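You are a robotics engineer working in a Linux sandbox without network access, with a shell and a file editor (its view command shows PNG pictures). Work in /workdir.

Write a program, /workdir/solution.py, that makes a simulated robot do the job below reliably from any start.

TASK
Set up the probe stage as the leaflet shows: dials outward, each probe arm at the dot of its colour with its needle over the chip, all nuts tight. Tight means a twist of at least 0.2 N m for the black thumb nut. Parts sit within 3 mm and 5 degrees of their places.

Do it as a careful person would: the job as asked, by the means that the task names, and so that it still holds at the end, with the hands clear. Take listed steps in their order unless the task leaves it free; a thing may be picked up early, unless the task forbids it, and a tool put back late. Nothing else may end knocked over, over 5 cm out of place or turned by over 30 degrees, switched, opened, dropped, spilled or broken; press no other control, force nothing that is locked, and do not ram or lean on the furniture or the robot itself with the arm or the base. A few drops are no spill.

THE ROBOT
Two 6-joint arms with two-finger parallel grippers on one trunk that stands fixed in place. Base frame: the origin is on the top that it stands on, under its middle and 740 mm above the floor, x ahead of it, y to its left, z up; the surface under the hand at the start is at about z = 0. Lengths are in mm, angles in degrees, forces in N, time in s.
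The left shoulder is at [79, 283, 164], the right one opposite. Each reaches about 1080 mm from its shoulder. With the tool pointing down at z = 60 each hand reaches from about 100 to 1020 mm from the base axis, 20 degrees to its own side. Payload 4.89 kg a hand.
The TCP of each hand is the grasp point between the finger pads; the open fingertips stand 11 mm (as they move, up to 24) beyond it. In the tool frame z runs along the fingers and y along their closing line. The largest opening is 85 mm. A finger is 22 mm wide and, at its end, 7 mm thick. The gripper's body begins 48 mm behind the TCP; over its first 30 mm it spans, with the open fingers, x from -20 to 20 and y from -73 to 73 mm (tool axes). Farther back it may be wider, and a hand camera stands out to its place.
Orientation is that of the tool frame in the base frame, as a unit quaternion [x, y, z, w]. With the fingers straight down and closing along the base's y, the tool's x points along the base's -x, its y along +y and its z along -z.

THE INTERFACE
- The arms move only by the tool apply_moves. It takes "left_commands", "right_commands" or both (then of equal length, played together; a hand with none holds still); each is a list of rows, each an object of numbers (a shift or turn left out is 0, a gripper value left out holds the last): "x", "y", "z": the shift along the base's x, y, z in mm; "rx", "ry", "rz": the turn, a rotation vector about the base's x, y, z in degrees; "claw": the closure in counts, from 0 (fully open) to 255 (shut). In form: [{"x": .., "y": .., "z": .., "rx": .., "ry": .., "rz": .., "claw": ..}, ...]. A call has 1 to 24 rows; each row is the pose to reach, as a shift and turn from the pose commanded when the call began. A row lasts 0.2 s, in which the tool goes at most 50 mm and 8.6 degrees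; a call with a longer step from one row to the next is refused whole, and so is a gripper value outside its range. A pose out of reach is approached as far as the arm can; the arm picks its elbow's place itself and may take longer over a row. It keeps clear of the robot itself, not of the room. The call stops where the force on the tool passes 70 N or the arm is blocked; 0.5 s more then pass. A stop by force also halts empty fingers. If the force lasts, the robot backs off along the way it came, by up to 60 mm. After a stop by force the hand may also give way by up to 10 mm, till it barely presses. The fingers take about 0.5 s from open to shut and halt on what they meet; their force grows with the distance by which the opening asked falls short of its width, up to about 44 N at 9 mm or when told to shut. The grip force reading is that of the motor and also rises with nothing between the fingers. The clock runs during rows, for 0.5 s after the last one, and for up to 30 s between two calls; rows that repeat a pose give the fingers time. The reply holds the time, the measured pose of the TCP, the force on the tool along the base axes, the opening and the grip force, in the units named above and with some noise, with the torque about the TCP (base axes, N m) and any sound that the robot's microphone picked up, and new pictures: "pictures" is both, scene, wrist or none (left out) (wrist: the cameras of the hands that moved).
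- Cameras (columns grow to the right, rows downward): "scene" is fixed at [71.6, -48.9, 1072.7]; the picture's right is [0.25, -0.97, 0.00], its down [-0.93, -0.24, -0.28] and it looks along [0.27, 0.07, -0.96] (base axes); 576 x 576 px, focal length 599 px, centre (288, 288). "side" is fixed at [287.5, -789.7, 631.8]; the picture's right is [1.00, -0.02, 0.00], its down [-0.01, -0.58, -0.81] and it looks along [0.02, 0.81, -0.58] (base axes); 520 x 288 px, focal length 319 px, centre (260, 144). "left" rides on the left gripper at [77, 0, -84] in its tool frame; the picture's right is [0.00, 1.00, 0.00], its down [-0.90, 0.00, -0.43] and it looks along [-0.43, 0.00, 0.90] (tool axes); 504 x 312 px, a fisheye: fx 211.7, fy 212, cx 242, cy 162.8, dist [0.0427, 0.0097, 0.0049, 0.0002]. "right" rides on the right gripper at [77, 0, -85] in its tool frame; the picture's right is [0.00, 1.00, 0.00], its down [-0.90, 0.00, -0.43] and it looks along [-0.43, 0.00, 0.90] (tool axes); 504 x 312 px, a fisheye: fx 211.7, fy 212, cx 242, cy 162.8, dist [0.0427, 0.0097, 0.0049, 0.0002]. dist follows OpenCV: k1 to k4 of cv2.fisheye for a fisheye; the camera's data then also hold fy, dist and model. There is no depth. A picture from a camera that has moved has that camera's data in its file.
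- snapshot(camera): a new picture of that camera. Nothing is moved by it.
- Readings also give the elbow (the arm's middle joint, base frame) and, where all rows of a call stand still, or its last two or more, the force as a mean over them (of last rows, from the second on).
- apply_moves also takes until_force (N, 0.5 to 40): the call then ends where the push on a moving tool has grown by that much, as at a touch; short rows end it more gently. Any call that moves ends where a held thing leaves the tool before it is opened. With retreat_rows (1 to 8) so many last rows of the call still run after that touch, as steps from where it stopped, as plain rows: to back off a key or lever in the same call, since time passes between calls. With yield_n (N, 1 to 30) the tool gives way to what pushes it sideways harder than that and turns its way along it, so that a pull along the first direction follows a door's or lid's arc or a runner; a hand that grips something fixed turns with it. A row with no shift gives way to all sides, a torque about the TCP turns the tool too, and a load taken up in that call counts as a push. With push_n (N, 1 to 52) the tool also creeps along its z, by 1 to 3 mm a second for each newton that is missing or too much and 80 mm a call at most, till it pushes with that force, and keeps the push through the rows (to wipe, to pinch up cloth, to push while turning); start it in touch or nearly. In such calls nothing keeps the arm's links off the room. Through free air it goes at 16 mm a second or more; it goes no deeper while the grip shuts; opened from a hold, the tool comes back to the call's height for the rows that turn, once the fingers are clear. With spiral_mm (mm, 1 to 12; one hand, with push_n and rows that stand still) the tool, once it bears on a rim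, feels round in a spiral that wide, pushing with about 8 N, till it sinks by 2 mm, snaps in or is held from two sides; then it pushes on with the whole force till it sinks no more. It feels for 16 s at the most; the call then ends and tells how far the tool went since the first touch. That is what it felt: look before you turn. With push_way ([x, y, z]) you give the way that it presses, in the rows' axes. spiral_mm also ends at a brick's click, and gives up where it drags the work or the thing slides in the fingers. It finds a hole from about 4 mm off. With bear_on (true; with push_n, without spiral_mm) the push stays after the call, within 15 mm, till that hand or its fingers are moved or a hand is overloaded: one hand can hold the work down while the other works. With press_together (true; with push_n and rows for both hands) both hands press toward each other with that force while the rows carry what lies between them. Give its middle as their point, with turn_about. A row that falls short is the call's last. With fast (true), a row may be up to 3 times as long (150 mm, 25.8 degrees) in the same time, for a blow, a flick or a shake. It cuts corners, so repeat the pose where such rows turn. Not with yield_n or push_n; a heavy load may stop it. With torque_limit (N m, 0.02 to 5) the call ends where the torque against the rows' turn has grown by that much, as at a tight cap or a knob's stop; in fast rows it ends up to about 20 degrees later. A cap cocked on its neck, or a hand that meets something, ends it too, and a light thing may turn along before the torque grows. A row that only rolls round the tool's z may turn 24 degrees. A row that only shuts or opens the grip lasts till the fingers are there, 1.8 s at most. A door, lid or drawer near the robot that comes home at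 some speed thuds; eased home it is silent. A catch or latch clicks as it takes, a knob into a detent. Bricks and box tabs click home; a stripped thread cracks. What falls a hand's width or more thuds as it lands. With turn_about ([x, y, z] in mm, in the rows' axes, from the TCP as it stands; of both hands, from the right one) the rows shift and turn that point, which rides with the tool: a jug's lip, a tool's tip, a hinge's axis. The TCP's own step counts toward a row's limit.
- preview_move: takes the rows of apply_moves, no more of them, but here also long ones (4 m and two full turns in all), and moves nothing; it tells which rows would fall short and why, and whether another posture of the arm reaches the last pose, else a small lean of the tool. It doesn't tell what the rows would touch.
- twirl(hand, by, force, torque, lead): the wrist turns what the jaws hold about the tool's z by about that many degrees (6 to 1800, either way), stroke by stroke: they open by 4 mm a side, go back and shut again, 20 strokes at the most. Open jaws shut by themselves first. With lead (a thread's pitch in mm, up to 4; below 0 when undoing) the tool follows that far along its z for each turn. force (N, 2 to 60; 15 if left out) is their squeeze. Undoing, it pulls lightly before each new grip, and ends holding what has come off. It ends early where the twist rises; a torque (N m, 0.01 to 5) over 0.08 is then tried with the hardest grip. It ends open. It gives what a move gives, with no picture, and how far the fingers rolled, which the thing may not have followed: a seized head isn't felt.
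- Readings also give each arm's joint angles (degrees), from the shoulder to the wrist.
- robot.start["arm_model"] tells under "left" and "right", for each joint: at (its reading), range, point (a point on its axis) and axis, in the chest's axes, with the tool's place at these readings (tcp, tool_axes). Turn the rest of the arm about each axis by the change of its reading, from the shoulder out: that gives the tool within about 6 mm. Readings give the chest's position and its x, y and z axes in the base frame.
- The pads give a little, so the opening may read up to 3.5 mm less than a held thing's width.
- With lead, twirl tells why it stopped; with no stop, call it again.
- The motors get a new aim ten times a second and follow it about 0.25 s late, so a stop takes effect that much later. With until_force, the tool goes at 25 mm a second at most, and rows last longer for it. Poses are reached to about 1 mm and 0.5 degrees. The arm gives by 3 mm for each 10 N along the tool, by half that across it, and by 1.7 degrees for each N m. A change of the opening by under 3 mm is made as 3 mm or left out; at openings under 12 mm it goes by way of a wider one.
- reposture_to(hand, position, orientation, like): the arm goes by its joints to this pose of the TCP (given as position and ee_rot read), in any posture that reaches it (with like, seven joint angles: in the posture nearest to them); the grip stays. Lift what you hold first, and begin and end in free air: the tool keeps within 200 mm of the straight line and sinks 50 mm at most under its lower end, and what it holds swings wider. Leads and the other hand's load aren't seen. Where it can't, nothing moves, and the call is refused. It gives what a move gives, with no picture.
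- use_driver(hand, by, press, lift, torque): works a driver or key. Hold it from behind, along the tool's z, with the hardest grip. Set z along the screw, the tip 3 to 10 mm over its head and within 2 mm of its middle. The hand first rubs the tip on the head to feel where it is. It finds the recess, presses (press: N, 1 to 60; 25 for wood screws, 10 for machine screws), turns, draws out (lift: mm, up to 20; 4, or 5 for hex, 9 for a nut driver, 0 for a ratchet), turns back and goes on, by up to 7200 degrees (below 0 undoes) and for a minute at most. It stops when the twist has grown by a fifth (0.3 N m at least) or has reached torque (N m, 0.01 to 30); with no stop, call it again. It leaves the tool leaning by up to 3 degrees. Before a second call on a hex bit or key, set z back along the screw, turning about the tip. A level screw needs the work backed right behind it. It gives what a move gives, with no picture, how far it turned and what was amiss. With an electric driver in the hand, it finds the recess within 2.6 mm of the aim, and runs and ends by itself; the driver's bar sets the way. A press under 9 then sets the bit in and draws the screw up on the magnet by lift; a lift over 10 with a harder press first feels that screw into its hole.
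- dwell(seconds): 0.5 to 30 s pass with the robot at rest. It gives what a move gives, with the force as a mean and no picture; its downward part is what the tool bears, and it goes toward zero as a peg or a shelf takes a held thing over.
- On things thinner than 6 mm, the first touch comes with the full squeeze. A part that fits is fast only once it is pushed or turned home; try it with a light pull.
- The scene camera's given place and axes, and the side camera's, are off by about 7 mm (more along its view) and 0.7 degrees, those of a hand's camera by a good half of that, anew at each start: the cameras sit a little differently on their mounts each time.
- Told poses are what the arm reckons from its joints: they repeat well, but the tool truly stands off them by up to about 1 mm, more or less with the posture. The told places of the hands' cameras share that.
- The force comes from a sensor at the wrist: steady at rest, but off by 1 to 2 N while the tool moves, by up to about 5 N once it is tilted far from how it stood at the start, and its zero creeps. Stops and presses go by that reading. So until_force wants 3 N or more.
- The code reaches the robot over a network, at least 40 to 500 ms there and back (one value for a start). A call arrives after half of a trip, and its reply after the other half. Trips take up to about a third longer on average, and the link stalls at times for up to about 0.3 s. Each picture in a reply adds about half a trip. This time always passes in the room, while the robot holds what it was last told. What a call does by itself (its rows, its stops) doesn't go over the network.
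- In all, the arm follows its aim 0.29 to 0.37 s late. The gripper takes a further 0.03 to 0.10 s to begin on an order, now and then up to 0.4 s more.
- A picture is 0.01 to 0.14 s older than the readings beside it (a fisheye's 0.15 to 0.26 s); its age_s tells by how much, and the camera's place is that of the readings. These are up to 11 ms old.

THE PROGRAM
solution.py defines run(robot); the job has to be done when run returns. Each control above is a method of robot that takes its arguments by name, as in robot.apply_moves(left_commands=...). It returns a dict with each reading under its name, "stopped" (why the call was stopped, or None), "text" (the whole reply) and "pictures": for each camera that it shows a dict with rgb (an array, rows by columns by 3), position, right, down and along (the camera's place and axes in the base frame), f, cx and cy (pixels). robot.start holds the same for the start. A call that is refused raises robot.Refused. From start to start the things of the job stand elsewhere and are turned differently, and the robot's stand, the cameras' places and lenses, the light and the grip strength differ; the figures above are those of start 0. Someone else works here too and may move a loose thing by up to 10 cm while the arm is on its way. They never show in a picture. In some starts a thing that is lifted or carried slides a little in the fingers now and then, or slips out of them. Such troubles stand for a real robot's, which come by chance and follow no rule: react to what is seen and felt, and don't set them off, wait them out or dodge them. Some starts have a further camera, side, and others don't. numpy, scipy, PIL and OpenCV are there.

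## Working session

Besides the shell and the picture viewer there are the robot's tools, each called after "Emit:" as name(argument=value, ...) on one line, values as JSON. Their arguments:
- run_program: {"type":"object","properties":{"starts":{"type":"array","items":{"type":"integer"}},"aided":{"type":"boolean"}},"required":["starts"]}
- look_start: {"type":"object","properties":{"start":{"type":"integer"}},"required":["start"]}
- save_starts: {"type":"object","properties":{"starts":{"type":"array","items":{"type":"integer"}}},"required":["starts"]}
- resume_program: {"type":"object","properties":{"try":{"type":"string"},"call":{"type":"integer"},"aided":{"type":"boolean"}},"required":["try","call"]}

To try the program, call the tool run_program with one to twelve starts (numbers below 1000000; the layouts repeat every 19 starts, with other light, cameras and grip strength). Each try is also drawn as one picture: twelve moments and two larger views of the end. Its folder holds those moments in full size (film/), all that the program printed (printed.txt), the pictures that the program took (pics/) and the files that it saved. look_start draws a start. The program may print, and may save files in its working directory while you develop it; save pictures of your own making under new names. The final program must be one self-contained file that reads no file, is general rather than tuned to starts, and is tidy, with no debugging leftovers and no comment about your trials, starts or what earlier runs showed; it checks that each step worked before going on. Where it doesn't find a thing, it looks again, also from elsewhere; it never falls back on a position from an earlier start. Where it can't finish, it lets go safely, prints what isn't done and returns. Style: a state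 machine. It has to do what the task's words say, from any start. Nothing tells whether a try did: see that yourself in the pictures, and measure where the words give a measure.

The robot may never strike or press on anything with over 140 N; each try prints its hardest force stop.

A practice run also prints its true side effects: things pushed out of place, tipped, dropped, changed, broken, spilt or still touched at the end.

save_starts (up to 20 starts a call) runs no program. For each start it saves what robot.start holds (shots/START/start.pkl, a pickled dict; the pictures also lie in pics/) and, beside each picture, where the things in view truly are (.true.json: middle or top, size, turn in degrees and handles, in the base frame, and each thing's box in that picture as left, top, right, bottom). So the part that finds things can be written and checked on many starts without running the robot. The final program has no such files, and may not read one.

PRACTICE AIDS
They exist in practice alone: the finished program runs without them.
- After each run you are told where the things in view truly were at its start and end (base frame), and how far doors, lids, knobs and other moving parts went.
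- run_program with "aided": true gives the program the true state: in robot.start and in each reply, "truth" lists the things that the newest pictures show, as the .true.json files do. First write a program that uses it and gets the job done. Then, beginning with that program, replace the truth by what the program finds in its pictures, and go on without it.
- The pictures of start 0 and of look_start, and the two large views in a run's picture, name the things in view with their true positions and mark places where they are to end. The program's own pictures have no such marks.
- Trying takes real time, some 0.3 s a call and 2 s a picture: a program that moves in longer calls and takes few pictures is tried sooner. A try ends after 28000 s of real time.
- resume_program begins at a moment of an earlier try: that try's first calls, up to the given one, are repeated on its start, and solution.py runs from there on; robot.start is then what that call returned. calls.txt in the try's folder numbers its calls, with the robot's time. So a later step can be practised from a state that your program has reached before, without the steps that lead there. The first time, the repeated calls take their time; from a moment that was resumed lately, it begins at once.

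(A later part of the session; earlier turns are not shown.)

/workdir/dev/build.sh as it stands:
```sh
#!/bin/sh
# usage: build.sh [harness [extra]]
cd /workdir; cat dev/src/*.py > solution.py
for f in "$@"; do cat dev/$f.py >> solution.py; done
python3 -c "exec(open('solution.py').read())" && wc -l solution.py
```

View /workdir/runs/018_start1903/film.png

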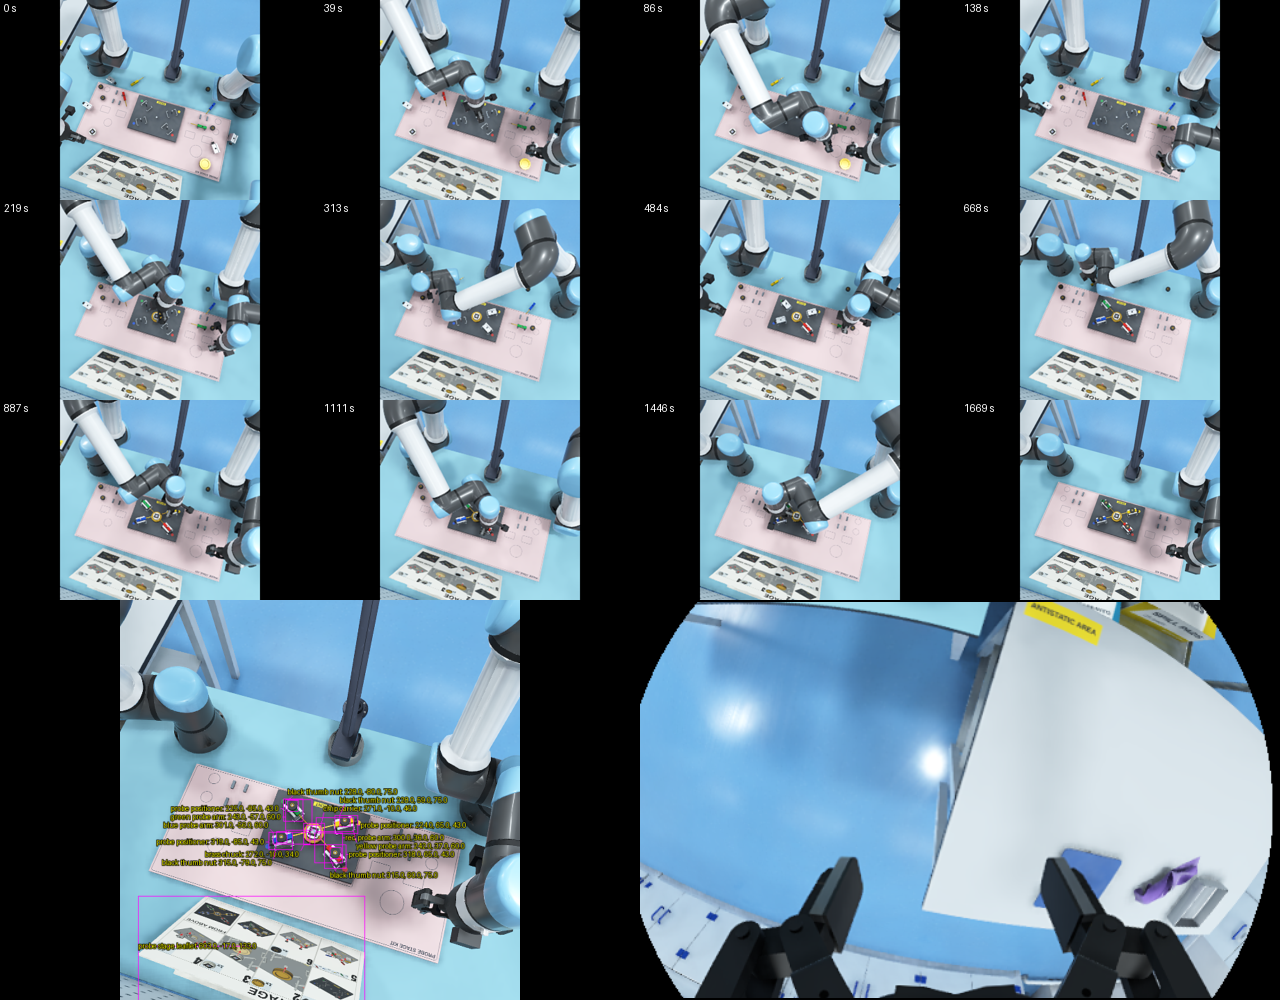

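```bash
cd /workdir && awk '{print $4}' runs/018_start1903/calls.txt | sort | uniq -c; ls runs/018_start1903/pics | grep png | tr '\n' ' '; echo; cat runs/018_start1903/pics/006_left.json | head -c 900; echo; cat dev/src/50_motion.py
```

```text
    317 apply_moves
    142 preview_move
    159 snapshot
     12 twirl
000_left.png 000_right.png 000_scene.png 000_side.png 006_left.png 010_left.png 013_left.png 017_left.png 020_left.png 027_right.png 030_right.png 034_right.png 037_right.png 041_right.png 044_right.png 048_right.png 052_right.png 055_right.png 059_right.png 062_right.png 066_right.png 069_right.png 073_right.png 077_right.png 080_right.png 087_left.png 090_left.png 094_left.png 098_left.png 102_left.png 107_left.png 113_left.png 116_left.png 122_left.png 125_left.png 129_right.png 132_right.png 137_right.png 143_right.png 148_right.png 154_right.png 158_right.png 161_left.png 164_left.png 169_left.png 175_left.png 180_left.png 187_left.png 190_left.png 194_left.png 197_left.png 201_left.png 207_left.png 210_left.png 219_left.png 223_left.png 228_left.png 231_left.png 238_left.png 243_left.png 248_left.png 254_left.png 258_left.png 262_right.png 265_right.png 269_right.png 275_right.png 280_right.png 287_right.png 290_right.png 293_right.png 296_right.png 301_right.png 306_right.png 309_right.png 317_right.png 320_right.png 323_right.png 327_right.png 330_right.png 336_right.png 343_left.png 348_left.png 351_left.png 353_left.png 361_left.png 364_left.png 367_left.png 370_left.png 379_right.png 384_right.png 388_right.png 395_right.png 398_right.png 401_right.png 404_right.png 407_right.png 411_right.png 415_right.png 418_right.png 421_right.png 424_right.png 427_right.png 430_right.png 433_right.png 436_right.png 440_right.png 450_left.png 456_left.png 460_left.png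 468_left.png 471_left.png 475_left.png 478_left.png 485_right.png 490_right.png 493_right.png 495_right.png 501_right.png 504_right.png 507_right.png 516_right.png 519_right.png 525_right.png 528_right.png 532_right.png 537_right.png 540_right.png 547_right.png 550_right.png 553_right.png 562_right.png 565_right.png 568_right.png 571_right.png 579_left.png 584_left.png 587_left.png 592_left.png 595_left.png 598_left.png 607_left.png 610_left.png 613_right.png 616_right.png 623_left.png 628_left.png 631_left.png 638_left.png 641_left.png 645_left.png 653_left.png 656_left.png 659_left.png 662_left.png 665_left.png 668_left.png 671_left.png 674_left.png 677_left.png 680_left.png 684_left.png 687_left.png 
{"position": [213.1, 59.3, 384.6], "right": [-0.001, 1.0, -0.0007], "down": [0.9029, 0.0011, 0.4299], "along": [0.4299, -0.0003, -0.9029], "f": 211.7, "cx": 242.0, "cy": 162.8, "fy": 212.0, "dist": [0.0427, 0.0097, 0.0049, 0.0002], "model": "fisheye", "age_s": 0.199}
# --------------------------------------------------------------------------------------
# Moving the arms
# --------------------------------------------------------------------------------------

HOVER, LIFT = 45.0, 48.0


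class Setback(Exception):
    """A step that did not work out and that may be tried anew."""


class NoWay(Setback):
    """A pose that the hand cannot get to."""


def claw_for(opening):
    return int(round(np.clip(255 * (1 - opening / FULL_OPENING), 0, 255)))


def steps(A, B, length=45.0, degrees=8.0):
    """Poses along the straight way from A to B, without A."""
    d = difference(A, B)
    count = max(1, math.ceil(np.linalg.norm(d[:3]) / length), math.ceil(np.linalg.norm(d[3:]) / degrees))
    return [between(A, B, (i + 1) / count) for i in range(count)]


def backed(T, distance):
    """The tool pose drawn back along the fingers."""
    return T @ pose((0, 0, -distance))


def lean_and_yaw(T):
    """Splits an orientation into a yaw with the fingers down and a lean that follows it."""
    lean = unit(np.cross(-Z, T[:3, 2])) * angle(-Z, T[:3, 2])
    return lean, heading(turn_by(-lean) @ -T[:3, 0])


def sphere_gap(a, b):
    """The smallest gap between two sets of spheres (x, y, z, radius)."""
    distances = np.linalg.norm(a[:, None, :3] - b[None, :, :3], axis=2)
    return float((distances - a[:, 3:] - b[:, 3]).min())


class Posture:
    """An arm's joint angles at a tool pose, and spheres for the room that the robot keeps round it."""

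    COUNTS = (3, 5, 5, 13, 4, 11, 4, 4, 4)
    FOOT, SHOULDER, TRUNK, FOREARM = COUNTS[0], sum(COUNTS[:3]), sum(COUNTS[:4]), sum(COUNTS[:6])
    HAND = np.array([[0, 24, 10, 34], [0, -24, 10, 34], [0, 40, -32, 39], [0, -40, -32, 39], [1, 45, -73, 47],
                     [1, -45, -73, 47], [-20, 0, -99, 61], [80, 0, -102, 39]], float)
    POST = np.linspace((14, -2, 33, 20), (-70, -5, 246, 20), 8)

    def __init__(self, T, joints, links):
        self.joints = joints
        self.links = np.vstack([np.column_stack([a + np.outer(np.arange(count) / (count - 1), b - a), [radius] * count])
                                for (a, b, radius), count in zip(links, self.COUNTS)])
        self.hand = np.column_stack([apply(T, self.HAND[:, :3]), self.HAND[:, 3]])
        self.spheres = np.vstack([self.links, self.hand])
        self.own_gap = sphere_gap(self.spheres[self.FOREARM:], np.vstack([self.links[self.FOOT:self.TRUNK], self.POST]))

    def gap(self, other):
        """How much more room than it needs the arm has from itself and from the other arm."""
        return min(self.own_gap, sphere_gap(self.spheres[self.FOOT:], other.spheres[self.FOOT:]))


class Arm:
    """One arm with its gripper and camera."""

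    LEAST_GAP, FAIR_GAP, AMPLE_GAP = -3.0, 8.0, 28.0
    MOST_BEND = 158.0
    PARK_FACINGS = (25, 55, 85, 115, 140, 165, 0)
    LEVELS = (95, 120, 150, 210, 280, 360, 440)
    HUBS = ((300, 0, 150), (290, -200, 125), (330, 200, 200), (300, -100, 280))

    def __init__(self, cell, hand):
        self.cell, self.hand = cell, hand
        start = cell.readings
        self.linkage = Linkage(hand, start["arm_model"][hand], np.array(start["chest position"], float))
        self.mount = np.zeros(6)
        parks = [self.park_pose(SIDE[hand] * facing) for facing in self.PARK_FACINGS]
        self.parks = [(T, self.posture(T)) for T in parks]

    @property
    def other(self):
        return self.cell.arms[OTHER[self.hand]]

    @property
    def pose(self):
        return pose(self.reading("position"), Rotation.from_quat(self.reading("ee_rot")).as_matrix())

    @property
    def opening(self):
        return float(self.reading("opening"))

    def reading(self, name):
        return self.cell.readings[f"{self.hand}_{name}"]

    def park_pose(self, facing):
        place = self.linkage.base * [1, 1, 0] + turn(Z, facing) @ [370, self.linkage.offsets[2], 370]
        return tool_pose(place, facing)

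    def posture(self, T):
        solved = self.linkage.solve(T)
        return solved and Posture(T, *solved)

    def fits(self, T, margin=3.0):
        """The posture at a tool pose if that is in reach, and the arm clear of itself and the room."""
        posture = self.posture(T)
        if (not posture or not self.linkage.within_range(posture.joints, margin)
                or posture.joints[2] > self.MOST_BEND or not 25 < posture.joints[4] < 155
                or posture.own_gap < self.LEAST_GAP - 3 + min(margin, 3)
                or sphere_gap(posture.hand, posture.links[Posture.TRUNK:Posture.FOREARM - 3]) < 0):
            return None
        moving = posture.links[Posture.SHOULDER:]
        return posture if (self.cell.room.distance(moving[:, :3]) - moving[:, 3]).min() > 10 else None

    def cramp(self, poses, margin=3.0):
        """A cost for the arm's lack of room at these poses; infinite where it cannot take them."""
        postures = [self.fits(T, margin) for T in poses]
        if not all(postures):
            return np.inf
        gap = max(min(p.gap(parked) for p in postures) for _, parked in self.other.parks)
        return np.inf if gap < self.LEAST_GAP else max(self.AMPLE_GAP - gap, 0) / 2 + 4 * max(self.FAIR_GAP - gap, 0)

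    def sweeps(self, A, B):
        """Ways from A to B: straight, with the wrist going round the arm's base, and wide round it."""
        base, wrist = self.linkage.base * [1, 1, 0], self.linkage.hand
        (lean_a, yaw_a), (lean_b, yaw_b) = lean_and_yaw(A), lean_and_yaw(B)
        joints_a, joints_b = self.posture(A).joints, self.posture(B).joints
        swing = -SIDE[self.hand] * (joints_b[0] - joints_a[0])
        spin = wrap(yaw_b - yaw_a)
        spin += 360 * round((swing + SIDE[self.hand] * (joints_b[5] - joints_a[5]) - spin) / 360)
        for back, arc, bulge in ((0, 0, 0), (wrist, swing, 0), (wrist, swing, 70), (wrist, swing, 160)):
            a, b = (backed(T, back)[:3, 3] - base for T in (A, B))
            length = np.linalg.norm(B[:3, 3] - A[:3, 3]) * (1 + 0.6 * abs(arc) / 180) + 3 * bulge
            count = max(1, math.ceil(length / 42), math.ceil(math.hypot(spin, *(lean_b - lean_a)) / 7.8))
            way = []
            for share in np.arange(1, count + 1) / count:
                place, lean = (turn(Z, share * arc) @ (p + share * (turn(Z, -arc) @ q - p))
                               for p, q in ((a, b), (lean_a, lean_b)))
                place += bulge * math.sin(np.pi * share) * unit(place * [1, 1, 0])
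                R = turn_by(lean) @ turn(Z, yaw_a + share * spin) @ FINGERS_DOWN
                way.append(backed(pose(base + place, R), -back))
            yield way

    def is_free(self, way, start, other, gap, points, solids, clearance):
        """Tells whether the arm can follow these poses with this gap, and the hand's points clear of the solids."""
        last = self.posture(start)
        for T in way:
            posture = self.fits(T, margin=0.5)
            if (not posture or np.abs(posture.joints - last.joints).max() > 45
                    or posture.gap(other) < gap or not solids.clears(apply(T, points), clearance)):
                return False
            last = posture
        return True

    def direct_routes(self, start, goal, other, load):
        """Ways up, across and down to the goal, the roomy and low ones first."""
        ends = self.posture(start), self.posture(goal)
        points = TRAVEL_POINTS if load is None else np.vstack([TRAVEL_POINTS, load])
        lowest = max(start[2, 3], goal[2, 3])
        levels = [None, lowest] + [level for level in self.LEVELS if level > lowest + 10]
        tightest = min(end.gap(other) for end in ends) - 2
        gaps = sorted({min(self.AMPLE_GAP, tightest), min(self.FAIR_GAP, tightest), self.LEAST_GAP - 2}, reverse=True)
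        for gap, level in itertools.product(gaps, levels):
            A, B = (T if level is None else shifted(T, (level - T[2, 3]) * Z) for T in (start, goal))
            rise = steps(start, A, 35) if A[2, 3] > start[2, 3] + 0.5 else []
            sink = steps(B, goal, 35) if B[2, 3] > goal[2, 3] + 0.5 else []
            if self.posture(A) and self.posture(B) and all(
                    self.is_free(way, T, other, gap, BODY_POINTS, self.cell.furniture, 2)
                    for way, T in ((rise, start), (sink, B))):
                for way in self.sweeps(A, B):
                    if self.is_free(way, A, other, gap, points, self.cell.skyline, 6):
                        yield rise + way + sink
                        break

    def routes(self, goal, other, load=None):
        """The direct ways to the goal, and then those by way of a place in front of the robot."""
        start = self.pose
        yield from self.direct_routes(start, goal, other, load)
        roll = np.clip((self.posture(start).joints[5] + self.posture(goal).joints[5]) / 2, -120, 120)
        for x, y, z in self.HUBS:
            place = np.array([x, SIDE[self.hand] * y, z], float)
            facing = -SIDE[self.hand] * self.posture(tool_pose(place)).joints[0]
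            hub = tool_pose(place, facing + SIDE[self.hand] * roll)
            if self.fits(hub) and self.posture(hub).gap(other) > self.AMPLE_GAP:
                first = next(self.direct_routes(start, hub, other, load), None)
                second = first and next(self.direct_routes(hub, goal, other, load), None)
                if second:
                    yield first + second

    def rows(self, way, opening=None):
        start, rows, last = self.pose, [], np.zeros(3)
        for T in way:
            vector = turn_vector(T[:3, :3] @ start[:3, :3].T)
            last = min(vector, vector - 360 * unit(vector), key=lambda v: np.linalg.norm(v - last))
            rows.append(dict(zip(("x", "y", "z", "rx", "ry", "rz"), np.r_[T[:3, 3] - start[:3, 3], last].tolist())))
            if opening is not None:
                rows[-1]["claw"] = claw_for(opening)
        return {f"{self.hand}_commands": rows}

    def allows(self, way, then=()):
        """Asks the robot whether it would follow a way, and reach some poses after it."""
        picked = [way[i] for i in sorted(set(np.linspace(len(way) - 1, 0, 24 - len(then)).round().astype(int)))]
        try:
            return "fall short" not in self.cell.robot.preview_move(**self.rows([*picked, *then]))["text"]
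        except self.cell.robot.Refused:
            return False

    def follow(self, way, opening=None, **options):
        """Runs through the poses; returns why the arm was stopped, or None."""
        while way:
            way = [T for A, B in zip([self.pose] + way, way) for T in steps(A, B, 48.0, 8.3)]
            count = 24 if len(way) > 48 or len(way) <= 24 else (len(way) + 1) // 2
            stopped = self.cell.call("apply_moves", **self.rows(way[:count], opening), **options)
            if stopped:
                return stopped
            if np.linalg.norm(self.pose[:3, 3] - way[:count][-1][:3, 3]) > 12:
                return "the hand fell short of its aim"
            way = way[count:]
        return None

    def move(self, way, opening=None, **options):
        """Like follow, for moves that nothing should stop."""
        stopped = self.follow(way, opening, **options)
        if stopped:
            raise Setback(stopped)

    def set_opening(self, opening):
        return self.cell.call("apply_moves", **{f"{self.hand}_commands": [{"claw": claw_for(opening)}]})

    def travel(self, goal, load=None, opening=None, then=(), beside=()):
        """Goes to a pose through free air; the other arm makes room for it and for the poses to come."""
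        ask = functools.partial(self.clear_way, goal, load, then, beside)
        way = ask() or (self.withdraw(load) and ask())
        if not way:
            raise NoWay(f"no free way for the {self.hand} hand")
        self.move(way + way[-1:], opening)

    def clear_way(self, goal, load, then, beside):
        other, postures = self.other, [self.posture(T) for T in (goal, *then, *beside)]
        if not all(postures):
            return None
        here = other.pose
        places = [(min(p.gap(there) for p in postures), np.linalg.norm(T - here), T, there)
                  for T, there in [(here, other.posture(here))] + other.parks]
        places.sort(key=lambda place: (-min(place[0], self.AMPLE_GAP), place[1]))
        for gap, _, place, there in places[:4]:
            routes = self.routes(goal, there, load)
            first = next(routes, None) if gap > self.LEAST_GAP - 2 else None
            if first is None or (np.linalg.norm(place - other.pose) > 5 and not other.go_aside(place)):
                continue
            return next((way for way in itertools.islice(itertools.chain([first], routes), 4)
                         if self.allows(way, then)), None)
        return None

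    def go_aside(self, place, load=None):
        routes = self.routes(place, self.other.posture(self.other.pose), load)
        way = next((way for way in itertools.islice(routes, 4) if self.allows(way)), None)
        if way:
            self.move(way)
        return bool(way)

    def withdraw(self, load=None):
        """Goes to the nearest parking place that it can get to."""
        places = sorted((T for T, _ in self.parks), key=lambda T: np.linalg.norm(T - self.pose))
        return any(self.go_aside(place, load) for place in places[:3])

    def blinds(self, posture):
        """The spheres of both arms that may stand before this arm's camera."""
        return np.vstack([posture.links[:Posture.FOREARM], self.other.posture(self.other.pose).spheres])

    def picture(self):
        data = self.cell.robot.snapshot(camera=self.hand)["pictures"][self.hand]
        return Picture(data, self.pose, self.opening, self.mount, self.blinds(self.posture(self.pose)))

    def viewpoints(self, target, distance, tilts, glances):
        """Tool poses from which the camera sees the target, so far to the side of its axis, with what each costs."""
        here = self.pose
        joints = self.posture(here).joints
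        patch = target + np.vstack([circle(np.zeros(3), 20, 4), np.zeros(3)])
        for tilt, yaw, glance in itertools.product(tilts, range(0, 360, 30), glances):
            sight = turn(Z, yaw) @ turn(Y, -tilt) @ turn(X, glance) @ -Z
            T = tool_pose((0, 0, 0), yaw, tilt - 20)
            T = shifted(T, target - distance * sight - apply(T, LENS))
            cramp = self.cramp([T], margin=10.0)
            if cramp > 6 or not self.cell.skyline.clears(apply(T, TRAVEL_POINTS), 8):
                continue
            posture, eye = self.posture(T), apply(T, LENS)
            rays, reach = unit(patch - eye), np.linalg.norm(patch - eye, axis=1) - 12
            own = np.minimum(sphere_depths(posture.links[:Posture.FOREARM], eye, rays), MAST.depths(eye, rays))
            if own[-1] < reach[-1]:
                continue
            blocked = np.mean(sphere_depths(self.blinds(posture), eye, rays) < reach) + 3 * np.mean(own < reach)
            yield (np.linalg.norm(T[:3, 3] - here[:3, 3]) + 3 * np.abs(posture.joints - joints).max()
                   + 8 * abs(tilt - tilts[0]) + 400 * blocked + 40 * cramp), T


BODY_POINTS = (linkage(50.0) + CAMERA_CASE).surface(25.0)
TRAVEL_POINTS = (pads(FULL_OPENING) + pads(0.0) + linkage(FULL_OPENING) + CAMERA_CASE).surface(25.0)


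class Cell:
    """The robot with its two arms, at the bench."""

    def __init__(self, robot):
        self.robot, self.readings, self.bench = robot, robot.start, Bench()
        self.arms = {hand: Arm(self, hand) for hand in HANDS}
        self.active = self.arms["left"]
        self.collars = sum((arm.linkage.collar for arm in self.arms.values()), Solids())
        self.update_room()

    def update_room(self):
        self.furniture, self.room, self.skyline = (
            solids + self.collars for solids in (self.bench.furniture, self.bench.blanket(38), self.bench.blanket(47)))

    def lifted(self, tool, opening, height=LIFT):
        """Where a hand goes with a part: straight up, or back along the fingers from under an arm's collar."""
        above, points = shifted(tool, height * Z), np.vstack(hand_points(opening))
        is_free = all(self.collars.clears(apply(T, points), 1.2) for T in steps(tool, above, 12))
        return above if is_free else backed(tool, HOVER)

    def elbow_room(self, point):
        """How far a place is from the feet of the mast and the arms, and from the edges of the free table."""
        feet = [np.linalg.norm((point - arm.linkage.base)[:2]) - 75 for arm in self.arms.values()]
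        return min(math.hypot(*point[:2]) - 50, *feet, point[0] + 60, 500 - point[0], 595 - abs(point[1]))

    def call(self, name, **arguments):
        reply = getattr(self.robot, name)(**arguments)
        self.readings = {**self.readings, **reply}
        return reply["stopped"]

    def view(self, arm):
        self.active = arm
        return View(arm.picture(), self.bench)

    def look_at(self, target, distance, tilts, earlier=(), across=None):
        """A new view of a place, from another side than the earlier ones and at best across an axis; or None.

        Where no camera can face the place, one glances at it from a little farther off.
        """
        for stance in ((distance, tilts, (0,)), (distance + 30, (20, 0, 40), (25, -25)),
                       (distance + 75, (20, 5, 35), (0, 30, -30))):
            options = []
            for arm in self.arms.values():
                for cost, T in arm.viewpoints(target, *stance):
                    sight = unit(apply(T, LENS) - target)
                    apart = min((angle(sight, view.eye - target) for view in earlier), default=90)
                    cost += 450 * (arm is not self.active) + 3 * max(-SIDE[arm.hand] * T[1, 3] - 40, 0)
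                    cost += 25 * max(45 - apart, 0) + (0 if across is None else 1200 * abs(sight @ across))
                    if apart > 14:
                        options.append((cost, arm, T))
            for _, arm, T in sorted(options, key=lambda option: option[0])[:4]:
                try:
                    arm.travel(T, opening=FULL_OPENING)
                except NoWay:
                    continue
                return self.view(arm)
        return None
```

```bash
cd /workdir && cp solution.py dev/final_018.py && sh dev/build.sh harness stop_early
```

```text
2589 solution.py
```

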